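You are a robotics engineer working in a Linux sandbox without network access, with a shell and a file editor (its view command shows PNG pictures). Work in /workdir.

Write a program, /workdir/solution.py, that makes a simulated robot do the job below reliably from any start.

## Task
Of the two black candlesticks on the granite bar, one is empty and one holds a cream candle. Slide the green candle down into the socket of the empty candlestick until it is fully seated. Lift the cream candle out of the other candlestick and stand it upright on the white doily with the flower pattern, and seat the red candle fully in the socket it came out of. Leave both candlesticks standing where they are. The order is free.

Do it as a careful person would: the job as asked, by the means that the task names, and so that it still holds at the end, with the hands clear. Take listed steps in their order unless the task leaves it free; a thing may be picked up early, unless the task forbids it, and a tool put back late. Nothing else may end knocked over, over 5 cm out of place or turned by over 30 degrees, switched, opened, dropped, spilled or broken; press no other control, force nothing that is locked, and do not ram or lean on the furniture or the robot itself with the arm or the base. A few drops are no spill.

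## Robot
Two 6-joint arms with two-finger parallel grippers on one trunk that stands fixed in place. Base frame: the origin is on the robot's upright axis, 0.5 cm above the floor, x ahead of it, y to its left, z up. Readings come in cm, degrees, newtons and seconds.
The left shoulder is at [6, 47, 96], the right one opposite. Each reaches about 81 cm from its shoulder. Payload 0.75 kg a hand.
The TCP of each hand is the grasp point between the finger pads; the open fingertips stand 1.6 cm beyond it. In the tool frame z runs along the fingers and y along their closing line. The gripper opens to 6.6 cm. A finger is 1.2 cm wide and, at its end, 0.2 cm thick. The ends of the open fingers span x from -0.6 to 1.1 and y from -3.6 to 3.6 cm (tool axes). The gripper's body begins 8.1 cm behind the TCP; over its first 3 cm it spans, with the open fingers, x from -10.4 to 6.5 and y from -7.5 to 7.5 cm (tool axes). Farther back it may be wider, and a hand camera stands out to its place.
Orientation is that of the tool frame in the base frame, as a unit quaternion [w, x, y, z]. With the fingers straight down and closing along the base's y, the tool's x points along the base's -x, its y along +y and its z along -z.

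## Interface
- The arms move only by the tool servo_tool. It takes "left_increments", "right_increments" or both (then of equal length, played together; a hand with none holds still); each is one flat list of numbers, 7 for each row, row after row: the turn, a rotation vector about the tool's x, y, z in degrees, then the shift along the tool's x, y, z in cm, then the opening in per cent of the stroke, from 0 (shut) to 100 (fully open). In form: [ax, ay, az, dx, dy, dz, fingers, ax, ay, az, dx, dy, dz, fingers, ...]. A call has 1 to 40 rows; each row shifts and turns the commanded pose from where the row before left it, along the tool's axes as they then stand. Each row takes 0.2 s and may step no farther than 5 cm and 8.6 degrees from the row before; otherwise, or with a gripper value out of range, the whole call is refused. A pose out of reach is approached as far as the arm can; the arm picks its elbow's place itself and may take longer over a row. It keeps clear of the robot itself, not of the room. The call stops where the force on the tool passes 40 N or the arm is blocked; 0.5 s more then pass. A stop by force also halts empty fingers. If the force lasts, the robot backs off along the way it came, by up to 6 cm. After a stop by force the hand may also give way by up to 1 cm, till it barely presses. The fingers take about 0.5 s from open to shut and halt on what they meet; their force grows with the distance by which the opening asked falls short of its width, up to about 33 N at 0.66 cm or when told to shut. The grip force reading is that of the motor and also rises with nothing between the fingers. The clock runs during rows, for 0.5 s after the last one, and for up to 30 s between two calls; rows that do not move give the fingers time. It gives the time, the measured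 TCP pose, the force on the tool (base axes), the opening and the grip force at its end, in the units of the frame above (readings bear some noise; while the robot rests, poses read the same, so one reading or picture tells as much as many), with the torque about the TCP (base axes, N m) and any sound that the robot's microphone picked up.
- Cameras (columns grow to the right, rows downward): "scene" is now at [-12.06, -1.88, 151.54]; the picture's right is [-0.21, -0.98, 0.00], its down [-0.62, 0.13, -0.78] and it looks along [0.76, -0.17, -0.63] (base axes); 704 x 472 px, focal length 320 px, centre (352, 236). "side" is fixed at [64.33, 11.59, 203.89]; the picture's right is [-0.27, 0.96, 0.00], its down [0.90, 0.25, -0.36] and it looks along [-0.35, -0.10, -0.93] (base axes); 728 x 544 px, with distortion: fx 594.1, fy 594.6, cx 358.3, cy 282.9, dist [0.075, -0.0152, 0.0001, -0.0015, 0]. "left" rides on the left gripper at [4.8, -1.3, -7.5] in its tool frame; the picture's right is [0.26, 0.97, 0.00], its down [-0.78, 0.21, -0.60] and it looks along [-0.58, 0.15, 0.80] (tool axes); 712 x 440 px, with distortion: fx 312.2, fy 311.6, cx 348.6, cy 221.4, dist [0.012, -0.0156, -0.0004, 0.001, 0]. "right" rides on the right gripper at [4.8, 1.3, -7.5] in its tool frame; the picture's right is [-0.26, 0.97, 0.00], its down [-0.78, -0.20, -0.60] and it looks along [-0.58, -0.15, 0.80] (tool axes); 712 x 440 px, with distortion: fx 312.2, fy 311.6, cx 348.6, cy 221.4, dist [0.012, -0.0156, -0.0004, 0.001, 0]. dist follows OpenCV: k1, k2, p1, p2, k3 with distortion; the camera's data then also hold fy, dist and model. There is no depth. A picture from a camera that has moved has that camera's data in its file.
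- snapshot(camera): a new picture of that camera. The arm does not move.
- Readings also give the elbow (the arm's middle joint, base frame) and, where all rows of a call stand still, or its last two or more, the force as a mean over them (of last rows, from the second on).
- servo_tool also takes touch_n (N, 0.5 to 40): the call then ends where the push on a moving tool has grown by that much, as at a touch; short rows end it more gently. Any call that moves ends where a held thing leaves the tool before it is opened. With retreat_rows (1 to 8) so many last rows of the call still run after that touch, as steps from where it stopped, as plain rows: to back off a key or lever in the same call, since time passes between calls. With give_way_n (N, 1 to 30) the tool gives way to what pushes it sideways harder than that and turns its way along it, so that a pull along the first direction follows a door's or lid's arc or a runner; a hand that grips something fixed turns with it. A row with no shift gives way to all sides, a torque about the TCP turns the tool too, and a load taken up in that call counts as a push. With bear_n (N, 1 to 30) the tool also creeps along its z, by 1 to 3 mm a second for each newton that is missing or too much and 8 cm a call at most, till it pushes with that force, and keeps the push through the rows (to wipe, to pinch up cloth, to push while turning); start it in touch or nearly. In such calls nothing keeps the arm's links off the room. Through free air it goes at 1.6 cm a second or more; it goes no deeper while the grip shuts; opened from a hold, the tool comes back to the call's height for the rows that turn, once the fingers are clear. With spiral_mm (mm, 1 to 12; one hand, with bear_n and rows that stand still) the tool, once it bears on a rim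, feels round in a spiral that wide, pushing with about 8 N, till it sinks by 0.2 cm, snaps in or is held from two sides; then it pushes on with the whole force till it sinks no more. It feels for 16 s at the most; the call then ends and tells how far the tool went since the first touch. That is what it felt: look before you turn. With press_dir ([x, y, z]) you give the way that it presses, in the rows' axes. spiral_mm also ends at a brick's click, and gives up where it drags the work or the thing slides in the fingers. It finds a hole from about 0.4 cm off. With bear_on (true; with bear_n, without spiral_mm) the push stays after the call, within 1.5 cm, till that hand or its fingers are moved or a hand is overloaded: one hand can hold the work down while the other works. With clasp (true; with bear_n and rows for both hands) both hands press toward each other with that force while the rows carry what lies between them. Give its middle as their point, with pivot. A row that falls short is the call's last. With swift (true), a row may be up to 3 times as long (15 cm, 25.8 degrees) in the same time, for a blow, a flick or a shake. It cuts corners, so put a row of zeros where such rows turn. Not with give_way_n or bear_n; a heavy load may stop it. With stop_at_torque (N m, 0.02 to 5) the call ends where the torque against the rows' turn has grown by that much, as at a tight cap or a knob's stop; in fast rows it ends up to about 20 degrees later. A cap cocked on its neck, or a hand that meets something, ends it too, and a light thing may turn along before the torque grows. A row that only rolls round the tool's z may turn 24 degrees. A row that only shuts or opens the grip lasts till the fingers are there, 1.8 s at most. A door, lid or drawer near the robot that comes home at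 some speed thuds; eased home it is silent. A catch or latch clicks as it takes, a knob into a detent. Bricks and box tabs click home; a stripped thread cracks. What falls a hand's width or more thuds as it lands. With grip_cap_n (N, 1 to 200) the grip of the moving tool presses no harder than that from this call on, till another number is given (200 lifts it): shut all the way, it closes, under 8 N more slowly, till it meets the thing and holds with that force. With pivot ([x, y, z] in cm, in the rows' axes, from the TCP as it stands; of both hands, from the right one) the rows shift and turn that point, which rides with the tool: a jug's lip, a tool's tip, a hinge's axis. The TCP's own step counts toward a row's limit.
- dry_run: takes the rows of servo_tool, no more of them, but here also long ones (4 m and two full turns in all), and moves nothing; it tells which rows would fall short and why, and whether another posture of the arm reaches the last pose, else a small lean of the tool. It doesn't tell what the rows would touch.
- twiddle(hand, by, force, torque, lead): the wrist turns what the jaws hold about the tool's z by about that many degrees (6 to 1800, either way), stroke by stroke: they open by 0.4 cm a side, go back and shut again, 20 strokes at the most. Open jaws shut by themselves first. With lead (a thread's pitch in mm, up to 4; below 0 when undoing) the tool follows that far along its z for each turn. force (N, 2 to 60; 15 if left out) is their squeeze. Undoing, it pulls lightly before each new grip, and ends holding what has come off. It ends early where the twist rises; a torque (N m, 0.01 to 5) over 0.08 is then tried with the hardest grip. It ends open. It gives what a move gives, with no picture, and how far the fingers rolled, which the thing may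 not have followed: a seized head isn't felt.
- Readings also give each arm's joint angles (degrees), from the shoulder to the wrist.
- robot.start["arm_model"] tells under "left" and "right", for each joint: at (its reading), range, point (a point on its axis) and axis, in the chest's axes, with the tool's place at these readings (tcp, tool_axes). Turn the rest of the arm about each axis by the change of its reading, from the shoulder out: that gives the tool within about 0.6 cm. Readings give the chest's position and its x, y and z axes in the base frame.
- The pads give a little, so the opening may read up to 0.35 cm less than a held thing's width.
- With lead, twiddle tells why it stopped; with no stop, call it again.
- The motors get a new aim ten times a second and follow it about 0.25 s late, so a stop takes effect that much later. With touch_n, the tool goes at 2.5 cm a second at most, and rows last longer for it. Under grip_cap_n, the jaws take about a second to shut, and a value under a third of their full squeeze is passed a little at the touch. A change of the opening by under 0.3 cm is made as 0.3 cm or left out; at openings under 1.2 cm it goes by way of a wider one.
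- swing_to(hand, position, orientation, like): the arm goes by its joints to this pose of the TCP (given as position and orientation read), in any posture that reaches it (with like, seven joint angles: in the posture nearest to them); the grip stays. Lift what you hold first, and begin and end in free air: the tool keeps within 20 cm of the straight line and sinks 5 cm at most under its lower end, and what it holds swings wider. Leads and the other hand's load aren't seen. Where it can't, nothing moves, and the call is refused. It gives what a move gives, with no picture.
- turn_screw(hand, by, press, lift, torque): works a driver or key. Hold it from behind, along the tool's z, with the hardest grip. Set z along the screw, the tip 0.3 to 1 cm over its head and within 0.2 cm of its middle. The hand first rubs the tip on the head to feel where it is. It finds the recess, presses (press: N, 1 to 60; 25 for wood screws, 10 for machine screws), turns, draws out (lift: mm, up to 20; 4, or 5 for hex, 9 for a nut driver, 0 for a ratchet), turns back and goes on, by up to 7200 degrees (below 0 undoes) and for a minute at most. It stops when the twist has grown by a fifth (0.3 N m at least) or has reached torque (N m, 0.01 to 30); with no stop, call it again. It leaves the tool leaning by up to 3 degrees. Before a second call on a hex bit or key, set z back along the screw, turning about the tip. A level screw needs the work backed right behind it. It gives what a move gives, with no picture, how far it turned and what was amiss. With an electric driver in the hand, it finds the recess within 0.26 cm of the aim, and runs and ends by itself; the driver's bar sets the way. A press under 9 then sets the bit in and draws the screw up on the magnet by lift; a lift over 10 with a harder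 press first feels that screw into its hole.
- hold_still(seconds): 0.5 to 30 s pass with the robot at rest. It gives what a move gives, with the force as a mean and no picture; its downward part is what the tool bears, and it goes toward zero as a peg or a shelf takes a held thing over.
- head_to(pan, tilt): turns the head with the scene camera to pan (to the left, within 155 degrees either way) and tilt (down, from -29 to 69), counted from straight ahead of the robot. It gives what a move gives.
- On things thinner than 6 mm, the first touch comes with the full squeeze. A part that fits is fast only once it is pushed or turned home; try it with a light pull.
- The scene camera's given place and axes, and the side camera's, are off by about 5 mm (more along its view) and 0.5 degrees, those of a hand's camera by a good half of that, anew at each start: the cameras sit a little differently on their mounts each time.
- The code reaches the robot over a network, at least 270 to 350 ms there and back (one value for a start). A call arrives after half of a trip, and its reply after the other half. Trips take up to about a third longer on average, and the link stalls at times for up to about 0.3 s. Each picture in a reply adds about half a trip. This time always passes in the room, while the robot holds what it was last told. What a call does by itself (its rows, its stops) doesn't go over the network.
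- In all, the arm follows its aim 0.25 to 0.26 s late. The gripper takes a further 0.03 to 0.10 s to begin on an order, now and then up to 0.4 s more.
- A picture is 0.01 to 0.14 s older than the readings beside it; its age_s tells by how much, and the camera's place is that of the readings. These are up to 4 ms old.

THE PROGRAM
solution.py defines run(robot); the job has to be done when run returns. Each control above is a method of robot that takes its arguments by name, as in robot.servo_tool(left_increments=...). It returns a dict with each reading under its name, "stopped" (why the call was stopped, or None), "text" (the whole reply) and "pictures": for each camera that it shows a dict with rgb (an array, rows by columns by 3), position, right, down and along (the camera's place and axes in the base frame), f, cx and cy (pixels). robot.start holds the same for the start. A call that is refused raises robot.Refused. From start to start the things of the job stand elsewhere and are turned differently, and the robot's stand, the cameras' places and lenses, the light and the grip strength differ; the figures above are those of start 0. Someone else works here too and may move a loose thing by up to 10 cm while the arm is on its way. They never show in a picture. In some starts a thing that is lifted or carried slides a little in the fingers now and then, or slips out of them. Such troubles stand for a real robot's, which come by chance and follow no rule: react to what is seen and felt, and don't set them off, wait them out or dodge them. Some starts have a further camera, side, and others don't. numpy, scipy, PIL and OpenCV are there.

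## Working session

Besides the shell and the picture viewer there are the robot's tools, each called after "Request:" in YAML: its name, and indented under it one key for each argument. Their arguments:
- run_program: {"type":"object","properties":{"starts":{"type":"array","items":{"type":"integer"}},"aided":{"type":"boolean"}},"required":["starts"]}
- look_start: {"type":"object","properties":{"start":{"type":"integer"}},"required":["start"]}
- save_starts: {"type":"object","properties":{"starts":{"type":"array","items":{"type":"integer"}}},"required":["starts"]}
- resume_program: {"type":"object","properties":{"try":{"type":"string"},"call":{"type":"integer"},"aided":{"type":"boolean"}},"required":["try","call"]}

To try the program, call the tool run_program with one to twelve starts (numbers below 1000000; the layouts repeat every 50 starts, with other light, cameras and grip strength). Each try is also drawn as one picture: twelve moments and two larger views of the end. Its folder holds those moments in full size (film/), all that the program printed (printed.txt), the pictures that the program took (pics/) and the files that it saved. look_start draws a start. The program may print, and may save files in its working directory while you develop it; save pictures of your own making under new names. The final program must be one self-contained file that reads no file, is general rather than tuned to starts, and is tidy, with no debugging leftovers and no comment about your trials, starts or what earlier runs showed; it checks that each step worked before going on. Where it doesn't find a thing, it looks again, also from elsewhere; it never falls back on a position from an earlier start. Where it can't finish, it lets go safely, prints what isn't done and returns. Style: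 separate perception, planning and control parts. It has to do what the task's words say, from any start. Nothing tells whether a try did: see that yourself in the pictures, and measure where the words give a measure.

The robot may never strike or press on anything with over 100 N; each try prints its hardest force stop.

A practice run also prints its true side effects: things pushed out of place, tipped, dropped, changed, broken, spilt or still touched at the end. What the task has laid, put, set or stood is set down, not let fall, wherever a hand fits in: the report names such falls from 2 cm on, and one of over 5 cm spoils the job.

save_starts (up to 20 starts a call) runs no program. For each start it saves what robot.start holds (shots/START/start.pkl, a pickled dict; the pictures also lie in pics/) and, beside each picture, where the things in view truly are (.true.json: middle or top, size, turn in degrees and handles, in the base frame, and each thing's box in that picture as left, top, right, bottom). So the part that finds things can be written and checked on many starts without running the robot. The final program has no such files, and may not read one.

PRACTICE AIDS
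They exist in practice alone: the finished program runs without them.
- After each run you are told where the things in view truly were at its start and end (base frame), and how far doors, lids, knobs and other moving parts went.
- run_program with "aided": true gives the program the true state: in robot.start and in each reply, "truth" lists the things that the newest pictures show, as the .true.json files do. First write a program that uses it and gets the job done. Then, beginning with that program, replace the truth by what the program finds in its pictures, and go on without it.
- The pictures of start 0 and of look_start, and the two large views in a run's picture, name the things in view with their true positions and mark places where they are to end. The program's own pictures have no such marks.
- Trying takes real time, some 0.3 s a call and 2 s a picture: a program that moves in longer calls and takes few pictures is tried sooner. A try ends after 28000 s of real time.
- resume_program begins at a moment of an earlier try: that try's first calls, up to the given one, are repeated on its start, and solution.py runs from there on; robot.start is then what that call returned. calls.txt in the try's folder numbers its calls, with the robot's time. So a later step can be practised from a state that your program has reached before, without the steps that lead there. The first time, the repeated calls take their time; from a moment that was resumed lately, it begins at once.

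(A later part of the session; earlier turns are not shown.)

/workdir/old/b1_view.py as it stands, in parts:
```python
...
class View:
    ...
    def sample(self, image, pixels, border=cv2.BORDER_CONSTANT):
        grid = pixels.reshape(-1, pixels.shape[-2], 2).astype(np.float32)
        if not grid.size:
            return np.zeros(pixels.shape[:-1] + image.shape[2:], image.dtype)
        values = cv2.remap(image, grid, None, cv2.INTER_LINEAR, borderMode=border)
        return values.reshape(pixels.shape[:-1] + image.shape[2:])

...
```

View /workdir/dev/end_a.png

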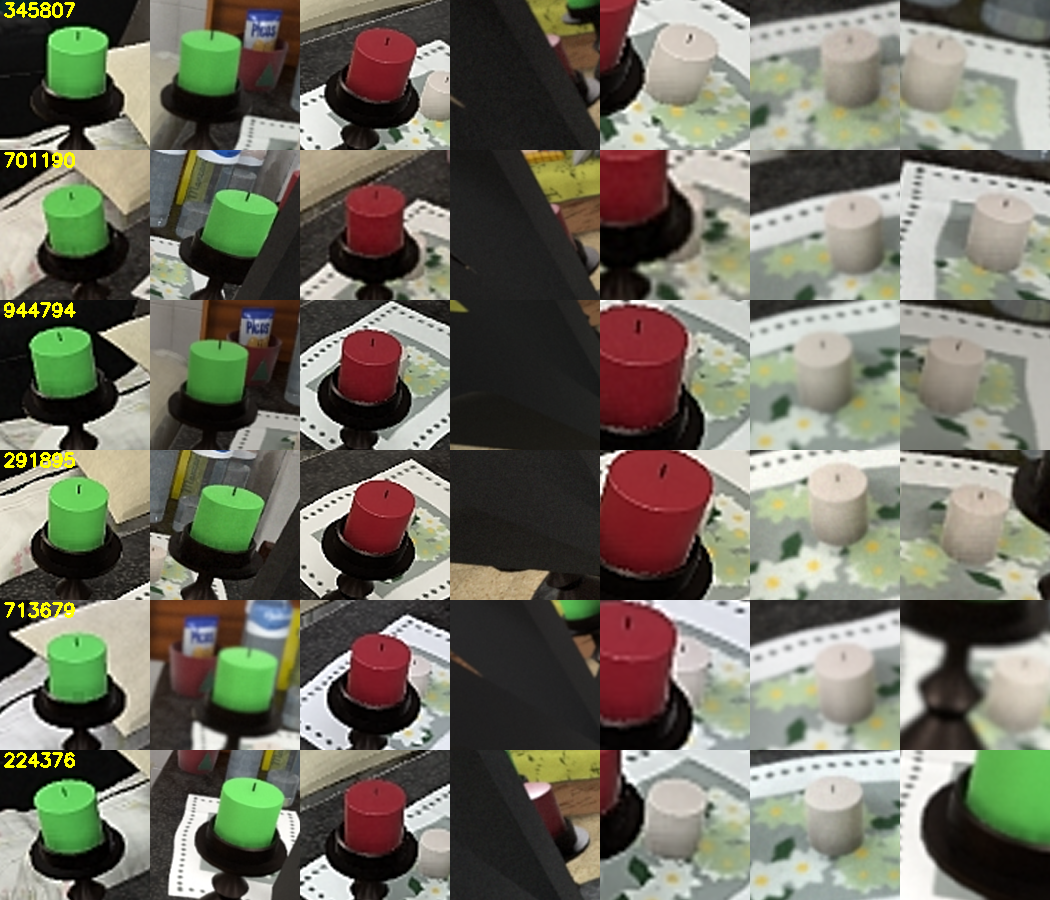

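View /workdir/dev/end_b.png

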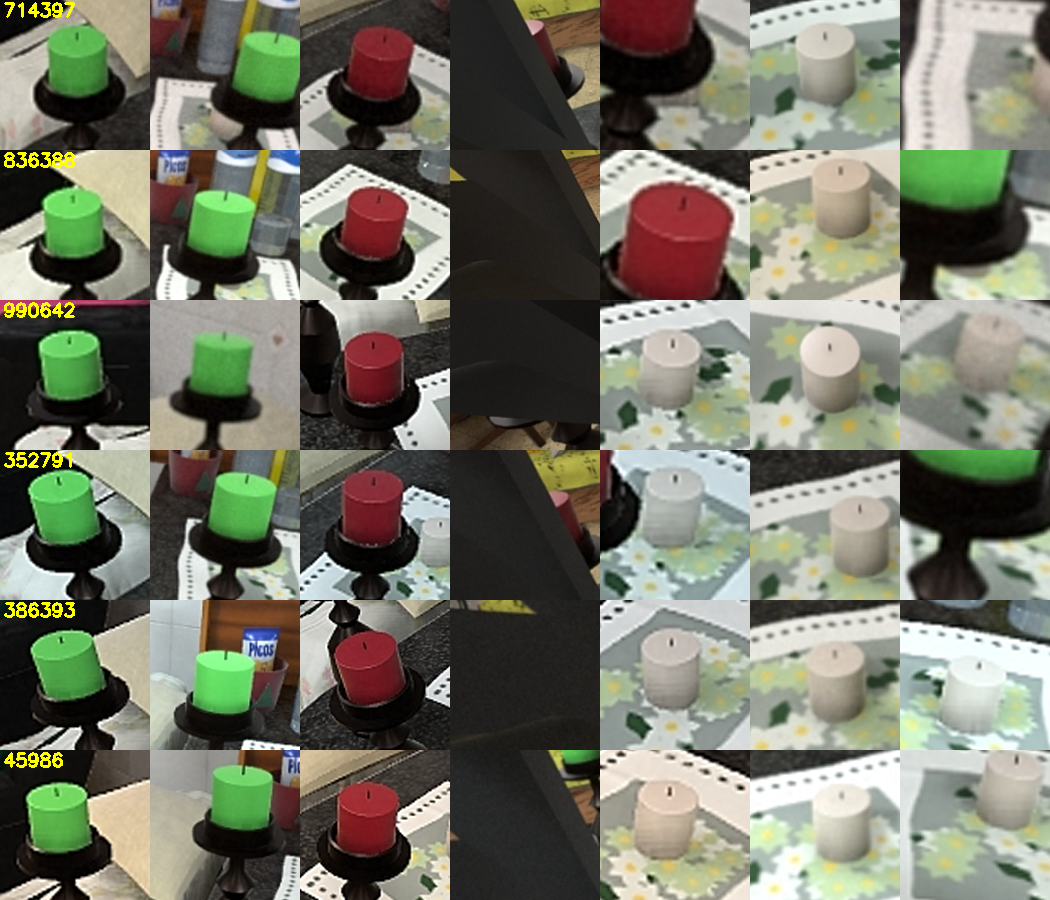

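```bash
cd /workdir && python3 - <<'E'
import cv2, numpy as np
S={701190:['060_left','067_left','074_left','076_side'],713679:['100_right','106_right','111_right','113_side'],714397:['101_right','107_right','112_right','114_side'],990642:['092_right','098_right','103_right','105_side'],45986:['058_left','064_left','070_left','072_side']}
rows=[]
for s,fs in S.items():
    r=[]
    for f in fs:
        im=cv2.imread(f'runs/039_start{s}/pics/{f}.png')
        if 'side' not in f: im=im[::-1,::-1].copy()
        im=cv2.resize(im,(356,220),interpolation=cv2.INTER_AREA); cv2.putText(im,f'{s} {f}',(3,18),0,0.6,(0,255,255),2); r.append(im)
    rows.append(np.hstack(r))
cv2.imwrite('dev/m.png',np.vstack(rows))
E
sed -n 48,64p runs/039_start701190/calls.txt | tr '\n' ';'; echo; sed -n 82,96p runs/039_start713679/calls.txt | tr '\n' ';'; echo; sed -n 46,60p runs/039_start45986/calls.txt | tr '\n' ';'
```

```text
48 96.9 s snapshot;49 98.8 s servo_tool;50 100.4 s servo_tool;51 101.9 s servo_tool;52 103.5 s servo_tool;53 105.5 s servo_tool;54 105.8 s snapshot;55 109.4 s servo_tool;56 111.6 s servo_tool;57 118.4 s servo_tool;58 118.7 s snapshot;59 119.2 s snapshot;60 119.7 s snapshot;61 130.1 s servo_tool;62 130.4 s snapshot;63 130.9 s snapshot;64 135.2 s servo_tool;
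82 159.0 s servo_tool;83 160.4 s servo_tool;84 162.3 s servo_tool;85 164.3 s servo_tool;86 164.7 s snapshot;87 167.8 s servo_tool;88 169.6 s servo_tool;89 176.2 s servo_tool;90 176.5 s snapshot;91 177.1 s snapshot;92 177.6 s snapshot;93 189.6 s servo_tool;94 190.0 s snapshot;95 190.5 s snapshot;96 194.9 s servo_tool;
46 96.6 s snapshot;47 98.9 s servo_tool;48 100.4 s servo_tool;49 102.3 s servo_tool;50 104.1 s servo_tool;51 104.5 s snapshot;52 107.7 s servo_tool;53 109.7 s servo_tool;54 115.5 s servo_tool;55 115.8 s snapshot;56 116.4 s snapshot;57 116.9 s snapshot;58 129.0 s servo_tool;59 129.3 s snapshot;60 129.8 s snapshot;
```

View /workdir/dev/m.png

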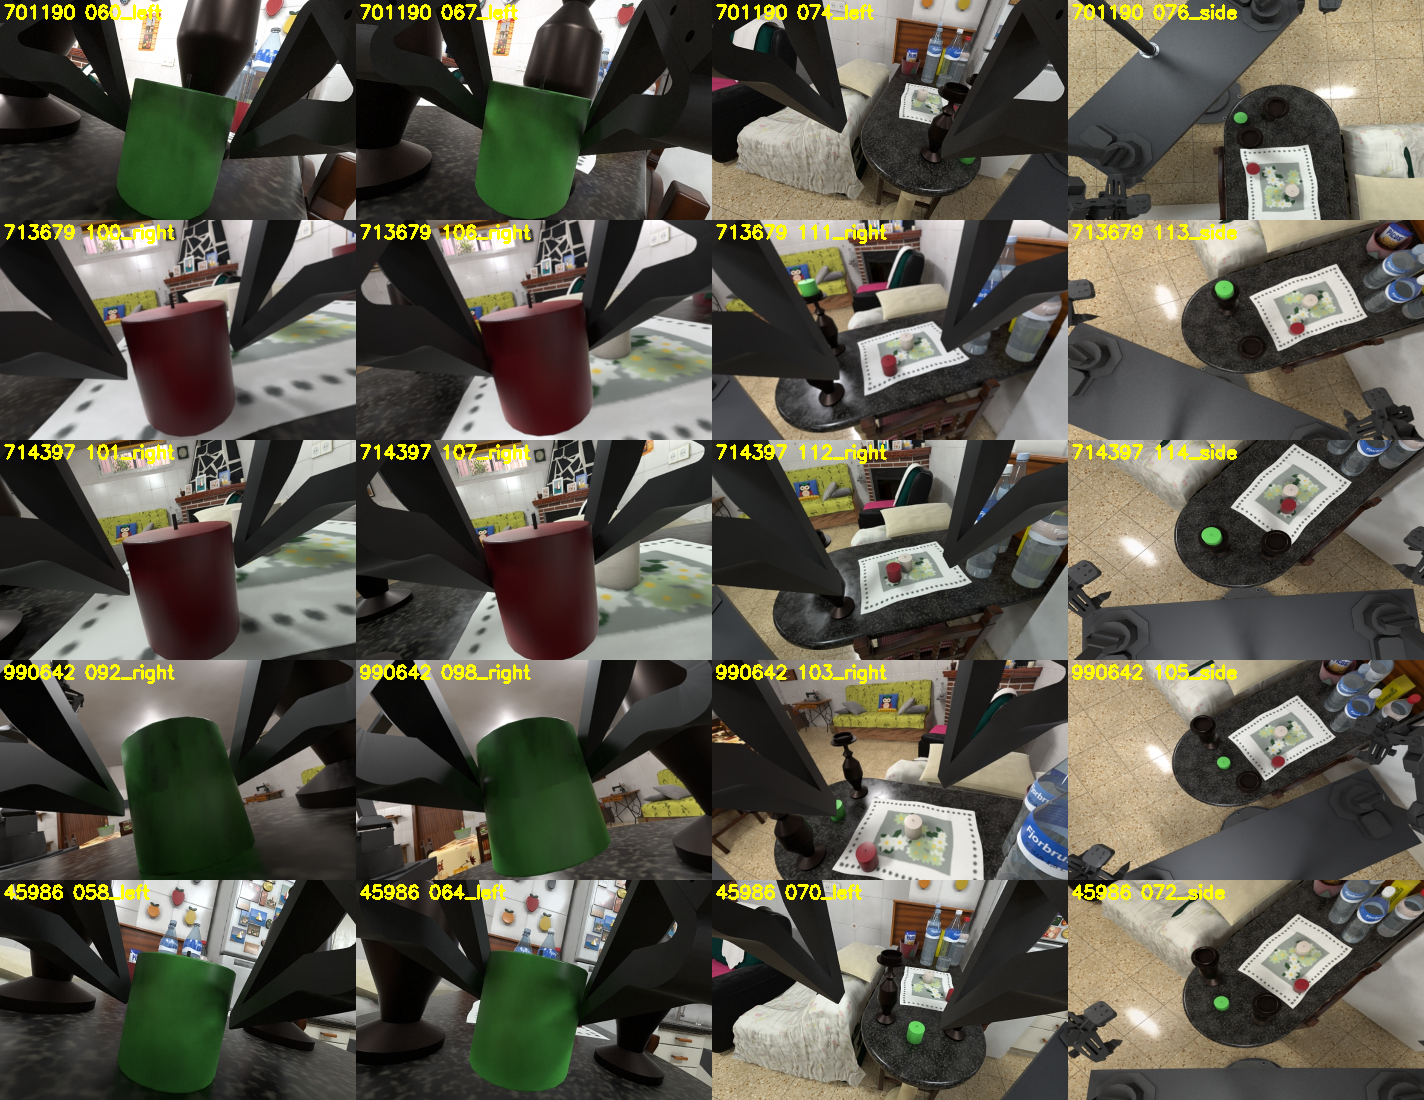

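```bash
cd /workdir && md5sum solution.py && python3 -c "
import random,glob
tried={int(p.split('start')[1]) for p in glob.glob('runs/*_start*') if p.split('start')[1].isdigit()}|{int(p.split('/')[1]) for p in glob.glob('shots/*') if p.split('/')[1].isdigit()}
r=random.SystemRandom(); print([n for n in r.sample(range(1000,1000000),14) if n not in tried][:12])"
```

```text
414fac8d02eb18b89bd8a67900c2f8d3  solution.py
[409671, 88317, 77241, 407859, 628986, 469054, 223052, 129598, 502677, 88200, 462685, 124697]
```

Request:
run_program:
  starts: [409671,88317,77241,407859,628986,469054,223052,129598,502677,88200,462685,124697]

```text
start 409671: the program ran to its end; ended at 206 s after 104 calls; force stops 0; side effects: none; picture: runs/040_start409671/film.png
truly, at the start (base frame, cm): votive candle middle [37.9, 4.0, 89.3], turned -61.0 degrees; candlestick socket top [56.0, 14.1, 111.7], turned -141.0 degrees; votive candle middle [43.3, -8.3, 114.5], turned -42.0 degrees; lace doily middle [69.7, -15.7, 86.6], its own corners [[45.2, -14.9, 86.6], [75.4, -38.2, 86.7], [93.2, -16.7, 86.6], [62.9, 6.6, 86.6]], 100% lying open; votive candle middle [55.2, -17.5, 89.3], turned -42.0 degrees; candlestick socket top [43.3, -8.3, 111.7], turned -42.0 degrees; souvenir magnet middle [64.0, -65.9, 117.3], turned -132.0 degrees; village magnet middle [64.7, -65.1, 126.9], turned -132.0 degrees; village magnet middle [70.1, -59.1, 122.1], turned -132.0 degrees; village magnet middle [64.1, -65.9, 134.0], turned -132.0 degrees; village magnet middle [69.0, -60.0, 131.3], turned -132.0 degrees; candlestick middle [43.3, -8.3, 99.8], turned -42.0 degrees
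truly, at the end (base frame, cm): votive candle middle [55.9, 14.2, 114.5], turned -67.0 degrees; candlestick socket top [56.0, 14.1, 111.7], turned -141.0 degrees; votive candle middle [71.6, -20.2, 89.3], turned -68.0 degrees; lace doily middle [69.7, -15.7, 86.6], its own corners [[45.2, -14.9, 86.6], [75.4, -38.2, 86.7], [93.2, -16.7, 86.6], [62.9, 6.6, 86.6]], 100% lying open; votive candle middle [43.3, -8.3, 114.5], turned -47.0 degrees; candlestick socket top [43.3, -8.3, 111.7], turned -42.0 degrees; village magnet middle [64.7, -65.1, 126.9], turned -132.0 degrees; village magnet middle [64.1, -65.9, 134.0], turned -132.0 degrees; souvenir magnet middle [64.0, -65.9, 117.3], turned -132.0 degrees; candlestick middle [43.3, -8.3, 99.8], turned -42.0 degrees
Done: the green and red candles are seated and the cream one stands on the doily.

start 88317: the program ran to its end; ended at 190 s after 106 calls; force stops 0; side effects: none; picture: runs/040_start88317/film.png
truly, at the start (base frame, cm): votive candle middle [43.3, 4.2, 89.3], turned -114.0 degrees; candlestick socket top [54.7, -3.2, 111.7], turned -51.0 degrees; votive candle middle [43.5, -8.9, 114.5], turned -137.0 degrees; lace doily middle [66.2, -25.5, 86.6], its own corners [[42.2, -20.7, 86.6], [68.1, -48.7, 86.7], [89.2, -30.5, 86.6], [63.2, -2.5, 86.6]], 100% lying open; votive candle middle [51.6, -24.9, 89.4], turned -51.0 degrees; candlestick socket top [43.5, -8.9, 111.7], turned -137.0 degrees; village magnet middle [53.0, -73.5, 126.9], turned -141.0 degrees; village magnet middle [59.3, -68.4, 122.1], turned -141.0 degrees; flower magnet middle [40.6, -83.4, 116.6], turned -141.0 degrees; flower magnet middle [40.8, -83.3, 122.4], turned -141.0 degrees; village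 magnet middle [58.1, -69.2, 131.3], turned -141.0 degrees; round magnet middle [46.7, -78.4, 132.4], turned -141.0 degrees; village magnet middle [52.3, -74.1, 134.0], turned -141.0 degrees; flower magnet middle [40.6, -83.5, 131.4], turned -141.0 degrees; round magnet middle [34.8, -87.8, 122.9], turned -141.0 degrees; village magnet middle [59.8, -67.8, 137.9], turned -141.0 degrees
truly, at the end (base frame, cm): votive candle middle [54.6, -3.2, 114.5], turned -46.0 degrees; candlestick socket top [54.7, -3.2, 111.7], turned -51.0 degrees; votive candle middle [67.1, -26.2, 89.4], turned -130.0 degrees; lace doily middle [66.2, -25.5, 86.6], its own corners [[42.2, -20.7, 86.6], [68.1, -48.7, 86.7], [89.2, -30.5, 86.6], [63.2, -2.5, 86.6]], 100% lying open; votive candle middle [43.5, -9.0, 114.5], turned -50.0 degrees; candlestick socket top [43.5, -8.9, 111.7], turned -137.0 degrees; village magnet middle [58.1, -69.2, 131.3], turned -141.0 degrees; village magnet middle [52.3, -74.1, 134.0], turned -141.0 degrees; village magnet middle [59.3, -68.4, 122.1], turned -141.0 degrees; round magnet middle [46.7, -78.3, 121.8], turned -141.0 degrees; souvenir magnet middle [52.2, -74.1, 117.3], turned -141.0 degrees; village magnet middle [59.8, -67.8, 137.9], turned -141.0 degrees; flower magnet middle [40.8, -83.3, 122.4], turned -141.0 degrees; flower magnet middle [40.6, -83.5, 131.4], turned -141.0 degrees; flower magnet middle [51.7, -74.4, 144.3], turned -141.0 degrees; flower magnet middle [40.6, -83.4, 116.6], turned -141.0 degrees
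Done: the green and red candles are seated and the cream one stands on the doily.

start 77241: the program ran to its end; ended at 205 s after 105 calls; force stops 0; side effects: none; picture: runs/040_start77241/film.png
truly, at the start (base frame, cm): votive candle middle [33.7, 1.5, 89.4], turned 153.0 degrees; candlestick socket top [46.4, 11.8, 111.8], turned 165.0 degrees; votive candle middle [40.8, -8.7, 114.6], turned -55.0 degrees; lace doily middle [67.2, -20.3, 86.7], its own corners [[42.8, -17.8, 86.7], [71.3, -43.2, 86.8], [90.5, -23.0, 86.7], [62.0, 2.3, 86.7]], 100% lying open; votive candle middle [52.6, -21.1, 89.5], turned -46.0 degrees; candlestick socket top [40.8, -8.7, 111.8], turned -55.0 degrees; souvenir magnet middle [57.8, -70.0, 117.4], turned -136.0 degrees; flower magnet middle [47.2, -80.4, 116.7], turned -136.0 degrees; village magnet middle [58.6, -69.3, 127.0], turned -136.0 degrees; flower magnet middle [47.4, -80.2, 122.5], turned -136.0 degrees; village magnet middle [64.4, -63.7, 122.2], turned -136.0 degrees; round magnet middle [52.7, -74.7, 132.6], turned -136.0 degrees; village magnet middle [57.9, -70.0, 134.1], turned -136.0 degrees; village magnet middle [63.3, -64.5, 131.4], turned -136.0 degrees; flower magnet middle [47.1, -80.4, 131.5], turned -136.0 degrees; round magnet middle [41.8, -85.3, 123.1], turned -136.0 degrees
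truly, at the end (base frame, cm): votive candle middle [46.3, 11.7, 114.6], turned 147.0 degrees; candlestick socket top [46.4, 11.8, 111.8], turned 165.0 degrees; votive candle middle [69.8, -23.2, 89.5], turned -77.0 degrees; lace doily middle [67.2, -20.3, 86.7], its own corners [[42.8, -17.8, 86.7], [71.3, -43.2, 86.8], [90.5, -23.0, 86.7], [62.0, 2.3, 86.7]], 100% lying open; votive candle middle [40.8, -8.8, 114.6], turned -46.0 degrees; candlestick socket top [40.8, -8.7, 111.8], turned -55.0 degrees; village magnet middle [58.6, -69.3, 127.0], turned -136.0 degrees; candlestick middle [46.4, 11.8, 100.0], turned 165.0 degrees; village magnet middle [57.9, -70.0, 134.1], turned -136.0 degrees; souvenir magnet middle [57.8, -70.0, 117.4], turned -136.0 degrees; village magnet middle [63.3, -64.5, 131.4], turned -136.0 degrees; village magnet middle [64.4, -63.7, 122.2], turned -136.0 degrees; flower magnet middle [47.4, -80.2, 122.5], turned -136.0 degrees; flower magnet middle [47.1, -80.4, 131.5], turned -136.0 degrees; candlestick middle [40.8, -8.7, 100.0], turned -55.0 degrees; village magnet middle [64.8, -63.0, 138.0], turned -136.0 degrees
Done: the green and red candles are seated and the cream one stands on the doily.

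start 407859: the program ran to its end; ended at 204 s after 107 calls; force stops 0; side effects: none; picture: runs/040_start407859/film.png
truly, at the start (base frame, cm): votive candle middle [43.6, 13.8, 90.4], turned -128.0 degrees; candlestick socket top [49.1, 5.8, 112.8], turned 45.0 degrees; votive candle middle [41.3, -6.6, 115.6], turned -51.0 degrees; lace doily middle [66.1, -18.4, 87.7], its own corners [[42.1, -13.5, 87.7], [67.9, -41.6, 87.8], [89.1, -23.4, 87.7], [63.2, 4.6, 87.7]], 100% lying open; votive candle middle [51.5, -17.7, 90.5], turned -51.0 degrees; candlestick socket top [41.3, -6.6, 112.8], turned -51.0 degrees; souvenir magnet middle [51.9, -67.0, 118.5], turned -141.0 degrees; village magnet middle [52.8, -66.3, 128.0], turned -141.0 degrees; village magnet middle [59.1, -61.3, 123.2], turned -141.0 degrees; village magnet middle [52.0, -66.9, 135.1], turned -141.0 degrees; village magnet middle [57.9, -62.0, 132.4], turned -141.0 degrees; village magnet middle [59.6, -60.7, 139.0], turned -141.0 degrees; freezer door middle [42.2, -78.6, 139.4], turned to 0.0 degrees (shut 0.0, open 110.0); flower magnet middle [57.6, -62.5, 146.7], turned -141.0 degrees; candlestick middle [41.3, -6.6, 101.0], turned -51.0 degrees
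truly, at the end (base frame, cm): votive candle middle [49.0, 5.9, 115.6], turned -105.0 degrees; candlestick socket top [49.1, 5.8, 112.8], turned 45.0 degrees; votive candle middle [68.2, -16.5, 90.5], turned -63.0 degrees; lace doily middle [66.1, -18.4, 87.7], its own corners [[42.1, -13.5, 87.7], [67.9, -41.6, 87.8], [89.1, -23.4, 87.7], [63.2, 4.6, 87.7]], 100% lying open; votive candle middle [41.4, -6.8, 115.6], turned -54.0 degrees; candlestick socket top [41.3, -6.6, 112.8], turned -51.0 degrees; village magnet middle [52.8, -66.3, 128.0], turned -141.0 degrees; souvenir magnet middle [51.9, -67.0, 118.5], turned -141.0 degrees; village magnet middle [52.0, -66.9, 135.1], turned -141.0 degrees; village magnet middle [57.9, -62.0, 132.4], turned -141.0 degrees; village magnet middle [59.1, -61.3, 123.2], turned -141.0 degrees; flower magnet middle [40.5, -76.1, 123.6], turned -141.0 degrees; flower magnet middle [40.3, -76.2, 117.7], turned -141.0 degrees; village magnet middle [59.6, -60.7, 139.0], turned -141.0 degrees; flower magnet middle [57.6, -62.5, 146.7], turned -141.0 degrees; freezer door middle [42.2, -78.6, 139.4], turned to 0.0 degrees (shut 0.0, open 110.0)
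truly, parts that move: freezer door turns from 0 (shut) to 110 (open) degrees: 0 at the start, 0 to 0 on the way, 0 at the end
Done: the green and red candles are seated and the cream one stands on the doily.

start 628986: the program ran to its end; ended at 198 s after 109 calls; force stops 0; side effects: none; picture: runs/040_start628986/film.png
truly, at the start (base frame, cm): votive candle middle [44.2, 15.9, 89.0], turned 106.0 degrees; candlestick socket top [58.1, 17.6, 111.4], turned 48.0 degrees; votive candle middle [39.7, -1.2, 114.2], turned 53.0 degrees; lace doily middle [67.8, -14.6, 86.3], its own corners [[43.4, -12.6, 86.3], [72.4, -37.4, 86.4], [91.2, -16.8, 86.3], [62.1, 8.0, 86.3]], 100% lying open; votive candle middle [53.2, -15.7, 89.1], turned -44.0 degrees; candlestick socket top [39.7, -1.2, 111.4], turned 53.0 degrees; flower magnet middle [49.2, -75.1, 116.3], turned -134.0 degrees; souvenir magnet middle [59.6, -64.5, 117.0], turned -134.0 degrees; village magnet middle [60.4, -63.7, 126.6], turned -134.0 degrees; round magnet middle [54.6, -69.3, 132.1], turned -134.0 degrees; flower magnet middle [49.2, -75.2, 131.1], turned -134.0 degrees; village magnet middle [66.0, -58.0, 121.8], turned -134.0 degrees; village magnet middle [59.7, -64.4, 133.7], turned -134.0 degrees; round magnet middle [39.7, -84.6, 123.5], turned -134.0 degrees; village magnet middle [65.0, -58.9, 131.0], turned -134.0 degrees; village magnet middle [49.1, -75.2, 139.8], turned -134.0 degrees
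truly, at the end (base frame, cm): votive candle middle [58.1, 17.7, 114.2], turned 141.0 degrees; candlestick socket top [58.1, 17.6, 111.4], turned 48.0 degrees; votive candle middle [71.4, -16.6, 89.1], turned 38.0 degrees; lace doily middle [67.8, -14.6, 86.3], its own corners [[43.3, -12.6, 86.3], [72.4, -37.4, 86.4], [91.2, -16.8, 86.3], [62.1, 8.0, 86.3]], 100% lying open; votive candle middle [39.7, -1.3, 114.2], turned -50.0 degrees; candlestick socket top [39.7, -1.2, 111.4], turned 53.0 degrees; village magnet middle [60.4, -63.7, 126.6], turned -134.0 degrees; village magnet middle [59.7, -64.4, 133.7], turned -134.0 degrees; souvenir magnet middle [59.6, -64.5, 117.0], turned -134.0 degrees; flower magnet middle [49.4, -74.9, 122.1], turned -134.0 degrees; flower magnet middle [49.2, -75.2, 131.1], turned -134.0 degrees; village magnet middle [65.0, -58.9, 131.0], turned -134.0 degrees; village magnet middle [66.0, -58.0, 121.8], turned -134.0 degrees; flower magnet middle [49.2, -75.1, 116.3], turned -134.0 degrees; village magnet middle [49.1, -75.2, 139.8], turned -134.0 degrees; village magnet middle [66.5, -57.3, 137.6], turned -134.0 degrees
Done: the green and red candles are seated and the cream one stands on the doily.

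start 469054: the program ran to its end; ended at 196 s after 107 calls; force stops 0; side effects: none; picture: runs/040_start469054/film.png
truly, at the start (base frame, cm): votive candle middle [34.4, 0.7, 90.0], turned -140.0 degrees; candlestick socket top [48.4, 4.9, 112.4], turned -93.0 degrees; votive candle middle [35.8, -9.7, 115.2], turned 31.0 degrees; lace doily middle [64.2, -21.3, 87.3], its own corners [[40.1, -16.5, 87.3], [66.0, -44.5, 87.4], [87.2, -26.3, 87.3], [61.3, 1.7, 87.3]], 100% lying open; votive candle middle [49.6, -20.6, 90.0], turned -51.0 degrees; candlestick socket top [35.8, -9.7, 112.4], turned 31.0 degrees; souvenir magnet middle [50.1, -69.9, 118.0], turned -141.0 degrees; village magnet middle [50.9, -69.2, 127.6], turned -141.0 degrees; village magnet middle [57.2, -64.2, 122.8], turned -141.0 degrees; village magnet middle [56.0, -65.0, 132.0], turned -141.0 degrees; village magnet middle [50.1, -69.9, 134.7], turned -141.0 degrees; village magnet middle [57.7, -63.6, 138.6], turned -141.0 degrees; candlestick middle [35.8, -9.7, 100.5], turned 31.0 degrees; freezer door middle [40.3, -81.6, 138.9], turned to 0.0 degrees (shut 0.0, open 110.0); lid middle [72.8, -45.7, 121.1], turned -91.0 degrees; flower magnet middle [55.7, -65.4, 146.3], turned -141.0 degrees
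truly, at the end (base frame, cm): votive candle middle [48.3, 5.0, 115.2], turned -107.0 degrees; candlestick socket top [48.4, 4.9, 112.4], turned -93.0 degrees; votive candle middle [65.5, -22.1, 90.0], turned 17.0 degrees; lace doily middle [64.2, -21.3, 87.3], its own corners [[40.1, -16.5, 87.3], [66.0, -44.5, 87.4], [87.2, -26.3, 87.3], [61.3, 1.7, 87.3]], 100% lying open; votive candle middle [35.8, -9.9, 115.2], turned -51.0 degrees; candlestick socket top [35.8, -9.7, 112.4], turned 31.0 degrees; village magnet middle [56.0, -65.0, 132.0], turned -141.0 degrees; village magnet middle [50.1, -69.9, 134.7], turned -141.0 degrees; souvenir magnet middle [50.1, -69.9, 118.0], turned -141.0 degrees; village magnet middle [57.2, -64.2, 122.8], turned -141.0 degrees; village magnet middle [57.7, -63.6, 138.6], turned -141.0 degrees; flower magnet middle [38.5, -79.2, 117.3], turned -141.0 degrees; candlestick middle [35.8, -9.7, 100.5], turned 31.0 degrees; flower magnet middle [55.7, -65.4, 146.3], turned -141.0 degrees; freezer door middle [40.3, -81.6, 138.9], turned to 0.0 degrees (shut 0.0, open 110.0)
truly, parts that move: freezer door turns from 0 (shut) to 110 (open) degrees: 0 at the start, 0 to 0 on the way, 0 at the end
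Done: the green and red candles are seated and the cream one stands on the doily.

start 223052: the program ran to its end; ended at 198 s after 108 calls; force stops 0; side effects: none; picture: runs/040_start223052/film.png
truly, at the start (base frame, cm): votive candle middle [37.7, 13.2, 90.5], turned 50.0 degrees; candlestick socket top [50.4, 22.9, 112.8], turned 109.0 degrees; votive candle middle [36.4, -2.3, 115.7], turned -41.0 degrees; lace doily middle [62.8, -9.5, 87.8], its own corners [[38.3, -9.0, 87.8], [68.7, -32.0, 87.9], [86.3, -10.4, 87.8], [55.9, 12.7, 87.8]], 100% lying open; votive candle middle [48.3, -11.4, 90.5], turned -41.0 degrees; candlestick socket top [36.4, -2.3, 112.8], turned -41.0 degrees; round magnet middle [52.8, -64.8, 122.9], turned -131.0 degrees; flower magnet middle [47.7, -71.0, 117.7], turned -131.0 degrees; souvenir magnet middle [57.5, -59.8, 118.5], turned -131.0 degrees; village magnet middle [58.2, -59.0, 128.1], turned -131.0 degrees; round magnet middle [52.7, -64.9, 133.6], turned -131.0 degrees; flower magnet middle [47.6, -71.1, 132.6], turned -131.0 degrees; village magnet middle [63.5, -53.0, 123.2], turned -131.0 degrees; candlestick middle [50.4, 22.9, 101.0], turned 109.0 degrees; village magnet middle [57.5, -59.8, 135.1], turned -131.0 degrees; round magnet middle [38.7, -81.0, 125.0], turned -131.0 degrees
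truly, at the end (base frame, cm): votive candle middle [50.3, 23.0, 115.7], turned 44.0 degrees; candlestick socket top [50.4, 22.9, 112.9], turned 109.0 degrees; votive candle middle [66.1, -13.4, 90.5], turned -61.0 degrees; lace doily middle [62.8, -9.5, 87.8], its own corners [[38.3, -9.0, 87.8], [68.7, -32.0, 87.9], [86.3, -10.4, 87.8], [55.9, 12.7, 87.8]], 100% lying open; votive candle middle [36.4, -2.4, 115.7], turned -48.0 degrees; candlestick socket top [36.4, -2.3, 112.9], turned -41.0 degrees; candlestick middle [50.4, 22.9, 101.0], turned 109.0 degrees; village magnet middle [58.2, -59.0, 128.1], turned -131.0 degrees; round magnet middle [52.7, -64.9, 133.6], turned -131.0 degrees; souvenir magnet middle [57.5, -59.8, 118.5], turned -131.0 degrees; village magnet middle [57.5, -59.8, 135.1], turned -131.0 degrees; flower magnet middle [47.9, -70.8, 123.6], turned -131.0 degrees; flower magnet middle [47.6, -71.1, 132.6], turned -131.0 degrees; village magnet middle [62.5, -53.9, 132.4], turned -131.0 degrees; village magnet middle [63.5, -53.0, 123.2], turned -131.0 degrees; flower magnet middle [47.7, -71.0, 117.7], turned -131.0 degrees
Done: the green and red candles are seated and the cream one stands on the doily.

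start 129598: the program ran to its end; ended at 238 s after 124 calls; force stops 0; side effects: none; picture: runs/040_start129598/film.png
truly, at the start (base frame, cm): votive candle middle [39.6, 11.1, 89.2], turned 167.0 degrees; candlestick socket top [49.8, 17.1, 111.6], turned -176.0 degrees; votive candle middle [35.0, -0.1, 114.4], turned -149.0 degrees; lace doily middle [65.1, -13.2, 86.5], its own corners [[40.7, -11.4, 86.5], [69.9, -36.0, 86.6], [88.6, -15.3, 86.5], [59.4, 9.3, 86.5]], 100% lying open; votive candle middle [50.6, -14.3, 89.2], turned -44.0 degrees; candlestick socket top [35.0, -0.1, 111.6], turned -149.0 degrees; flower magnet middle [46.9, -73.8, 116.5], turned -134.0 degrees; souvenir magnet middle [57.2, -63.1, 117.2], turned -134.0 degrees; village magnet middle [57.9, -62.4, 126.8], turned -134.0 degrees; round magnet middle [41.6, -78.9, 122.8], turned -134.0 degrees; round magnet middle [52.2, -68.0, 132.3], turned -134.0 degrees; flower magnet middle [46.8, -73.9, 131.3], turned -134.0 degrees; village magnet middle [63.6, -56.6, 121.9], turned -134.0 degrees; village magnet middle [57.3, -63.1, 133.9], turned -134.0 degrees; round magnet middle [37.9, -82.7, 117.8], turned -134.0 degrees; village magnet middle [62.5, -57.5, 131.1], turned -134.0 degrees
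truly, at the end (base frame, cm): votive candle middle [49.7, 17.1, 114.4], turned 156.0 degrees; candlestick socket top [49.8, 17.1, 111.6], turned -176.0 degrees; votive candle middle [69.3, -16.1, 89.2], turned -170.0 degrees; lace doily middle [65.1, -13.2, 86.5], its own corners [[40.7, -11.4, 86.5], [69.9, -36.0, 86.6], [88.6, -15.3, 86.5], [59.4, 9.3, 86.5]], 100% lying open; votive candle middle [35.0, -0.2, 114.4], turned -45.0 degrees; candlestick socket top [35.0, -0.1, 111.6], turned -149.0 degrees; village magnet middle [57.9, -62.4, 126.8], turned -134.0 degrees; village magnet middle [57.3, -63.1, 133.9], turned -134.0 degrees; souvenir magnet middle [57.2, -63.1, 117.2], turned -134.0 degrees; village magnet middle [62.5, -57.5, 131.1], turned -134.0 degrees; flower magnet middle [47.0, -73.6, 122.3], turned -134.0 degrees; flower magnet middle [46.8, -73.9, 131.3], turned -134.0 degrees; village magnet middle [63.6, -56.6, 121.9], turned -134.0 degrees; candlestick middle [49.8, 17.1, 99.7], turned -176.0 degrees; flower magnet middle [46.9, -73.8, 116.5], turned -134.0 degrees; village magnet middle [64.0, -56.0, 137.7], turned -134.0 degrees
Setback: stopped in row 8 (left hand): the held thing left the tool; the commanded pose is now the measured one
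Done: the green and red candles are seated and the cream one stands on the doily.

start 502677: the program ran to its end; ended at 211 s after 111 calls; force stops 0; side effects: none; picture: runs/040_start502677/film.png
truly, at the start (base frame, cm): votive candle middle [39.9, 5.3, 89.7], turned -19.0 degrees; candlestick socket top [58.2, 3.9, 112.1], turned 132.0 degrees; votive candle middle [46.0, -5.4, 114.9], turned 4.0 degrees; lace doily middle [59.0, -30.4, 87.0], its own corners [[41.5, -13.3, 87.0], [48.0, -50.9, 87.1], [75.6, -47.1, 87.0], [69.2, -9.5, 87.0]], 100% lying open; votive candle middle [47.2, -21.9, 89.7], turned -84.0 degrees; candlestick socket top [46.0, -5.4, 112.1], turned 4.0 degrees; village magnet middle [29.9, -62.6, 122.4], turned -174.0 degrees; souvenir magnet middle [20.8, -63.5, 117.7], turned -174.0 degrees; village magnet middle [21.8, -63.4, 127.3], turned -174.0 degrees; village magnet middle [28.5, -62.6, 131.6], turned -174.0 degrees; lid middle [53.0, -55.5, 120.8], turned -124.0 degrees; village magnet middle [20.9, -63.5, 134.3], turned -174.0 degrees; lid middle [46.2, -68.2, 116.3], turned -84.0 degrees; village magnet middle [30.6, -62.4, 138.2], turned -174.0 degrees; water bottle middle [53.0, -55.5, 104.1], turned -124.0 degrees; water bottle middle [46.2, -68.2, 101.8], turned -84.0 degrees
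truly, at the end (base frame, cm): votive candle middle [58.1, 3.9, 114.9], turned 24.0 degrees; candlestick socket top [58.2, 3.9, 112.1], turned 132.0 degrees; votive candle middle [59.1, -31.0, 89.7], turned -10.0 degrees; lace doily middle [59.0, -30.4, 87.0], its own corners [[41.5, -13.3, 87.0], [48.0, -50.9, 87.1], [75.6, -47.1, 87.0], [69.1, -9.5, 87.0]], 100% lying open; votive candle middle [46.0, -5.3, 114.9], turned -42.0 degrees; candlestick socket top [46.0, -5.4, 112.1], turned 4.0 degrees; village magnet middle [29.9, -62.6, 122.4], turned -174.0 degrees; village magnet middle [28.5, -62.6, 131.6], turned -174.0 degrees; village magnet middle [21.8, -63.4, 127.3], turned -174.0 degrees; souvenir magnet middle [20.8, -63.5, 117.7], turned -174.0 degrees; lid middle [53.0, -55.5, 120.8], turned -124.0 degrees; freezer door middle [6.3, -68.0, 138.6], turned to 0.0 degrees (shut 0.0, open 110.0); water bottle middle [53.0, -55.5, 104.1], turned -124.0 degrees; lid middle [63.8, -58.5, 119.3], turned -144.0 degrees; water bottle middle [46.2, -68.2, 101.8], turned -84.0 degrees
truly, parts that move: freezer door turns from 0 (shut) to 110 (open) degrees: 0 at the start, 0 to 0 on the way, 0 at the end
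Done: the green and red candles are seated and the cream one stands on the doily.

start 88200: the program ran to its end; ended at 299 s after 164 calls; force stops 0; side effects: none; picture: runs/040_start88200/film.png
truly, at the start (base frame, cm): votive candle middle [38.5, 12.2, 89.1], turned -164.0 degrees; candlestick socket top [52.7, 11.6, 111.4], turned 58.0 degrees; votive candle middle [36.3, -10.7, 114.3], turned 125.0 degrees; lace doily middle [68.4, -14.0, 86.4], its own corners [[43.9, -14.4, 86.4], [75.2, -36.2, 86.5], [91.9, -13.9, 86.4], [60.6, 7.9, 86.4]], 100% lying open; votive candle middle [54.0, -16.5, 89.1], turned -39.0 degrees; candlestick socket top [36.3, -10.7, 111.4], turned 125.0 degrees; round magnet middle [60.7, -69.7, 121.5], turned -129.0 degrees; flower magnet middle [55.8, -76.0, 116.3], turned -129.0 degrees; souvenir magnet middle [65.2, -64.4, 117.1], turned -129.0 degrees; flower magnet middle [56.0, -75.8, 122.2], turned -129.0 degrees; candlestick middle [36.3, -10.7, 99.6], turned 125.0 degrees; village magnet middle [65.8, -63.6, 126.7], turned -129.0 degrees; round magnet middle [60.6, -69.7, 132.2], turned -129.0 degrees; flower magnet middle [55.8, -76.1, 131.2], turned -129.0 degrees; village magnet middle [70.9, -57.4, 121.8], turned -129.0 degrees; village magnet middle [65.2, -64.4, 133.7], turned -129.0 degrees
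truly, at the end (base frame, cm): votive candle middle [52.8, 11.7, 114.3], turned -132.0 degrees; candlestick socket top [52.7, 11.6, 111.5], turned 58.0 degrees; votive candle middle [70.0, -19.8, 89.1], turned 113.0 degrees; lace doily middle [68.4, -14.0, 86.4], its own corners [[43.9, -14.4, 86.4], [75.2, -36.2, 86.5], [91.9, -13.9, 86.4], [60.6, 7.9, 86.4]], 100% lying open; votive candle middle [36.2, -10.7, 114.3], turned -34.0 degrees; candlestick socket top [36.3, -10.7, 111.5], turned 125.0 degrees; candlestick middle [36.3, -10.7, 99.6], turned 125.0 degrees
Setback: the red candle is slipping
Setback: stopped in row 7 (right hand): the held thing left the tool; the commanded pose is now the measured one
Done: the green and red candles are seated and the cream one stands on the doily.

start 462685: the program ran to its end; ended at 221 s after 116 calls; force stops 0; side effects: none; picture: runs/040_start462685/film.png
truly, at the start (base frame, cm): votive candle middle [33.6, 4.2, 90.1], turned 14.0 degrees; candlestick socket top [59.4, 18.0, 112.5], turned -4.0 degrees; votive candle middle [42.4, -5.5, 115.3], turned 54.0 degrees; lace doily middle [68.6, -15.8, 87.4], its own corners [[44.1, -15.1, 87.4], [74.3, -38.4, 87.5], [92.1, -16.9, 87.4], [61.8, 6.4, 87.4]], 100% lying open; votive candle middle [54.1, -17.6, 90.1], turned -42.0 degrees; candlestick socket top [42.4, -5.5, 112.5], turned 54.0 degrees; round magnet middle [58.2, -71.1, 122.6], turned -132.0 degrees; flower magnet middle [53.0, -77.2, 117.4], turned -132.0 degrees; souvenir magnet middle [62.9, -66.1, 118.1], turned -132.0 degrees; village magnet middle [63.6, -65.3, 127.7], turned -132.0 degrees; round magnet middle [48.0, -82.5, 123.7], turned -132.0 degrees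; round magnet middle [58.1, -71.2, 133.2], turned -132.0 degrees; flower magnet middle [53.0, -77.3, 132.2], turned -132.0 degrees; village magnet middle [68.9, -59.3, 122.9], turned -132.0 degrees; round magnet middle [44.5, -86.5, 118.7], turned -132.0 degrees; village magnet middle [62.9, -66.0, 134.8], turned -132.0 degrees
truly, at the end (base frame, cm): votive candle middle [59.4, 18.1, 115.3], turned -9.0 degrees; candlestick socket top [59.4, 18.0, 112.5], turned -4.0 degrees; votive candle middle [70.3, -21.0, 90.1], turned 43.0 degrees; lace doily middle [68.6, -15.8, 87.4], its own corners [[44.1, -15.1, 87.4], [74.3, -38.4, 87.5], [92.1, -16.9, 87.4], [61.8, 6.4, 87.4]], 100% lying open; votive candle middle [42.3, -5.6, 115.3], turned -48.0 degrees; candlestick socket top [42.4, -5.5, 112.5], turned 54.0 degrees; round magnet middle [58.2, -71.1, 122.6], turned -132.0 degrees; village magnet middle [63.6, -65.3, 127.7], turned -132.0 degrees; round magnet middle [58.1, -71.2, 133.2], turned -132.0 degrees; souvenir magnet middle [62.9, -66.1, 118.1], turned -132.0 degrees; village magnet middle [62.9, -66.0, 134.8], turned -132.0 degrees
Setback: the green candle isn't as planned for
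Done: the green and red candles are seated and the cream one stands on the doily.

start 124697: the program ran to its end; ended at 191 s after 105 calls; force stops 0; side effects: none; picture: runs/040_start124697/film.png
truly, at the start (base frame, cm): votive candle middle [30.9, 4.4, 90.3], turned -173.0 degrees; candlestick socket top [40.4, 8.8, 112.7], turned -131.0 degrees; votive candle middle [37.4, -9.2, 115.5], turned -47.0 degrees; lace doily middle [62.9, -19.2, 87.6], its own corners [[38.6, -16.1, 87.6], [66.4, -42.2, 87.7], [86.2, -22.5, 87.6], [58.3, 3.6, 87.6]], 100% lying open; votive candle middle [48.3, -19.6, 90.4], turned -47.0 degrees; candlestick socket top [37.4, -9.2, 112.7], turned -47.0 degrees; village magnet middle [53.1, -67.9, 127.9], turned -137.0 degrees; village magnet middle [59.0, -62.5, 123.1], turned -137.0 degrees; flower magnet middle [41.4, -78.7, 117.6], turned -137.0 degrees; flower magnet middle [41.6, -78.5, 123.5], turned -137.0 degrees; round magnet middle [47.1, -73.2, 133.5], turned -137.0 degrees; village magnet middle [57.9, -63.3, 132.3], turned -137.0 degrees; village magnet middle [52.4, -68.6, 135.0], turned -137.0 degrees; flower magnet middle [41.4, -78.8, 132.4], turned -137.0 degrees; round magnet middle [35.9, -83.5, 124.0], turned -137.0 degrees; round magnet middle [32.1, -87.1, 118.9], turned -137.0 degrees
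truly, at the end (base frame, cm): votive candle middle [40.4, 8.9, 115.5], turned 140.0 degrees; candlestick socket top [40.4, 8.8, 112.7], turned -131.0 degrees; votive candle middle [63.0, -19.1, 90.4], turned -54.0 degrees; lace doily middle [62.9, -19.2, 87.6], its own corners [[38.6, -16.1, 87.6], [66.4, -42.2, 87.7], [86.2, -22.5, 87.6], [58.3, 3.6, 87.6]], 100% lying open; votive candle middle [37.3, -9.4, 115.5], turned -53.0 degrees; candlestick socket top [37.4, -9.2, 112.7], turned -47.0 degrees; village magnet middle [57.9, -63.3, 132.3], turned -137.0 degrees; village magnet middle [59.0, -62.5, 123.1], turned -137.0 degrees; souvenir magnet middle [52.3, -68.6, 118.4], turned -137.0 degrees; round magnet middle [47.2, -73.2, 122.8], turned -137.0 degrees; village magnet middle [52.4, -68.6, 135.0], turned -137.0 degrees; round magnet middle [47.1, -73.2, 133.5], turned -137.0 degrees; candlestick middle [40.4, 8.8, 100.9], turned -131.0 degrees; candlestick middle [37.4, -9.2, 100.9], turned -47.0 degrees; village magnet middle [59.5, -61.8, 138.9], turned -137.0 degrees; flower magnet middle [41.6, -78.5, 123.5], turned -137.0 degrees
Done: the green and red candles are seated and the cream one stands on the doily.
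```

```bash
cd /workdir && python3 - <<'E'
import json
json.dump({409671:[(55.9,14.2,114.5),(71.6,-20.2,89.3),(43.3,-8.3,114.5)],88317:[(54.6,-3.2,114.5),(67.1,-26.2,89.4),(43.5,-9.0,114.5)],77241:[(46.3,11.7,114.6),(69.8,-23.2,89.5),(40.8,-8.8,114.6)],407859:[(49.0,5.9,115.6),(68.2,-16.5,90.5),(41.4,-6.8,115.6)],628986:[(58.1,17.7,114.2),(71.4,-16.6,89.1),(39.7,-1.3,114.2)],469054:[(48.3,5.0,115.2),(65.5,-22.1,90.0),(35.8,-9.9,115.2)],223052:[(50.3,23.0,115.7),(66.1,-13.4,90.5),(36.4,-2.4,115.7)],129598:[(49.7,17.1,114.4),(69.3,-16.1,89.2),(35.0,-0.2,114.4)],502677:[(58.1,3.9,114.9),(59.1,-31.0,89.7),(46.0,-5.3,114.9)],88200:[(52.8,11.7,114.3),(70.0,-19.8,89.1),(36.2,-10.7,114.3)],462685:[(59.4,18.1,115.3),(70.3,-21.0,90.1),(42.3,-5.6,115.3)],124697:[(40.4,8.9,115.5),(63.0,-19.1,90.4),(37.3,-9.4,115.5)]},open('dev/ends_040.json','w'))
E
python3 dev/endcrops.py 040; md5sum solution.py old/v8/solution.py; echo "-- leftovers:"; grep -n -i -E "truth|open\(|pickle|imwrite|imread|INJECT|NOSIDE|debug|trial|start [0-9]|earlier run" solution.py; echo "-- long lines:"; awk 'length>120' solution.py; echo "-- comments:"; grep -n "#" solution.py; python3 -m pyflakes solution.py 2>&1 | head -3; grep -h Setback runs/039_*/printed.txt runs/040_*/printed.txt | sed 's/in row [0-9]* ([a-z]* hand)//' | cut -c1-70 | sort | uniq -c
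```

```text
414fac8d02eb18b89bd8a67900c2f8d3  solution.py
414fac8d02eb18b89bd8a67900c2f8d3  old/v8/solution.py
-- leftovers:
-- long lines:
-- comments:
25:# ------------------------------------------------------------------ geometry
184:# ------------------------------------------------------- perception: pictures
186:# Turned shapes, as (radius, height) from the foot up.
440:# ---------------------------------------------------------- perception: world
870:# ------------------------------------------------------------------- planning
875:# Below this pitch of the fingers, a socket right under the held candle is out of the hand camera's picture.
877:# The tool's axes in a candle's frame: across its side at any pitch, or on its two ends; and the turns about its axis.
1133:# -------------------------------------------------------------------- control
python3.13: No module named pyflakes
      7 Setback: stopped : the held thing left the tool; the commanded pose is
      1 Setback: the green candle is slipping
      6 Setback: the green candle isn't as planned for
      1 Setback: the red candle is slipping
      2 Setback: the red candle stops short of the socket's bottom
```

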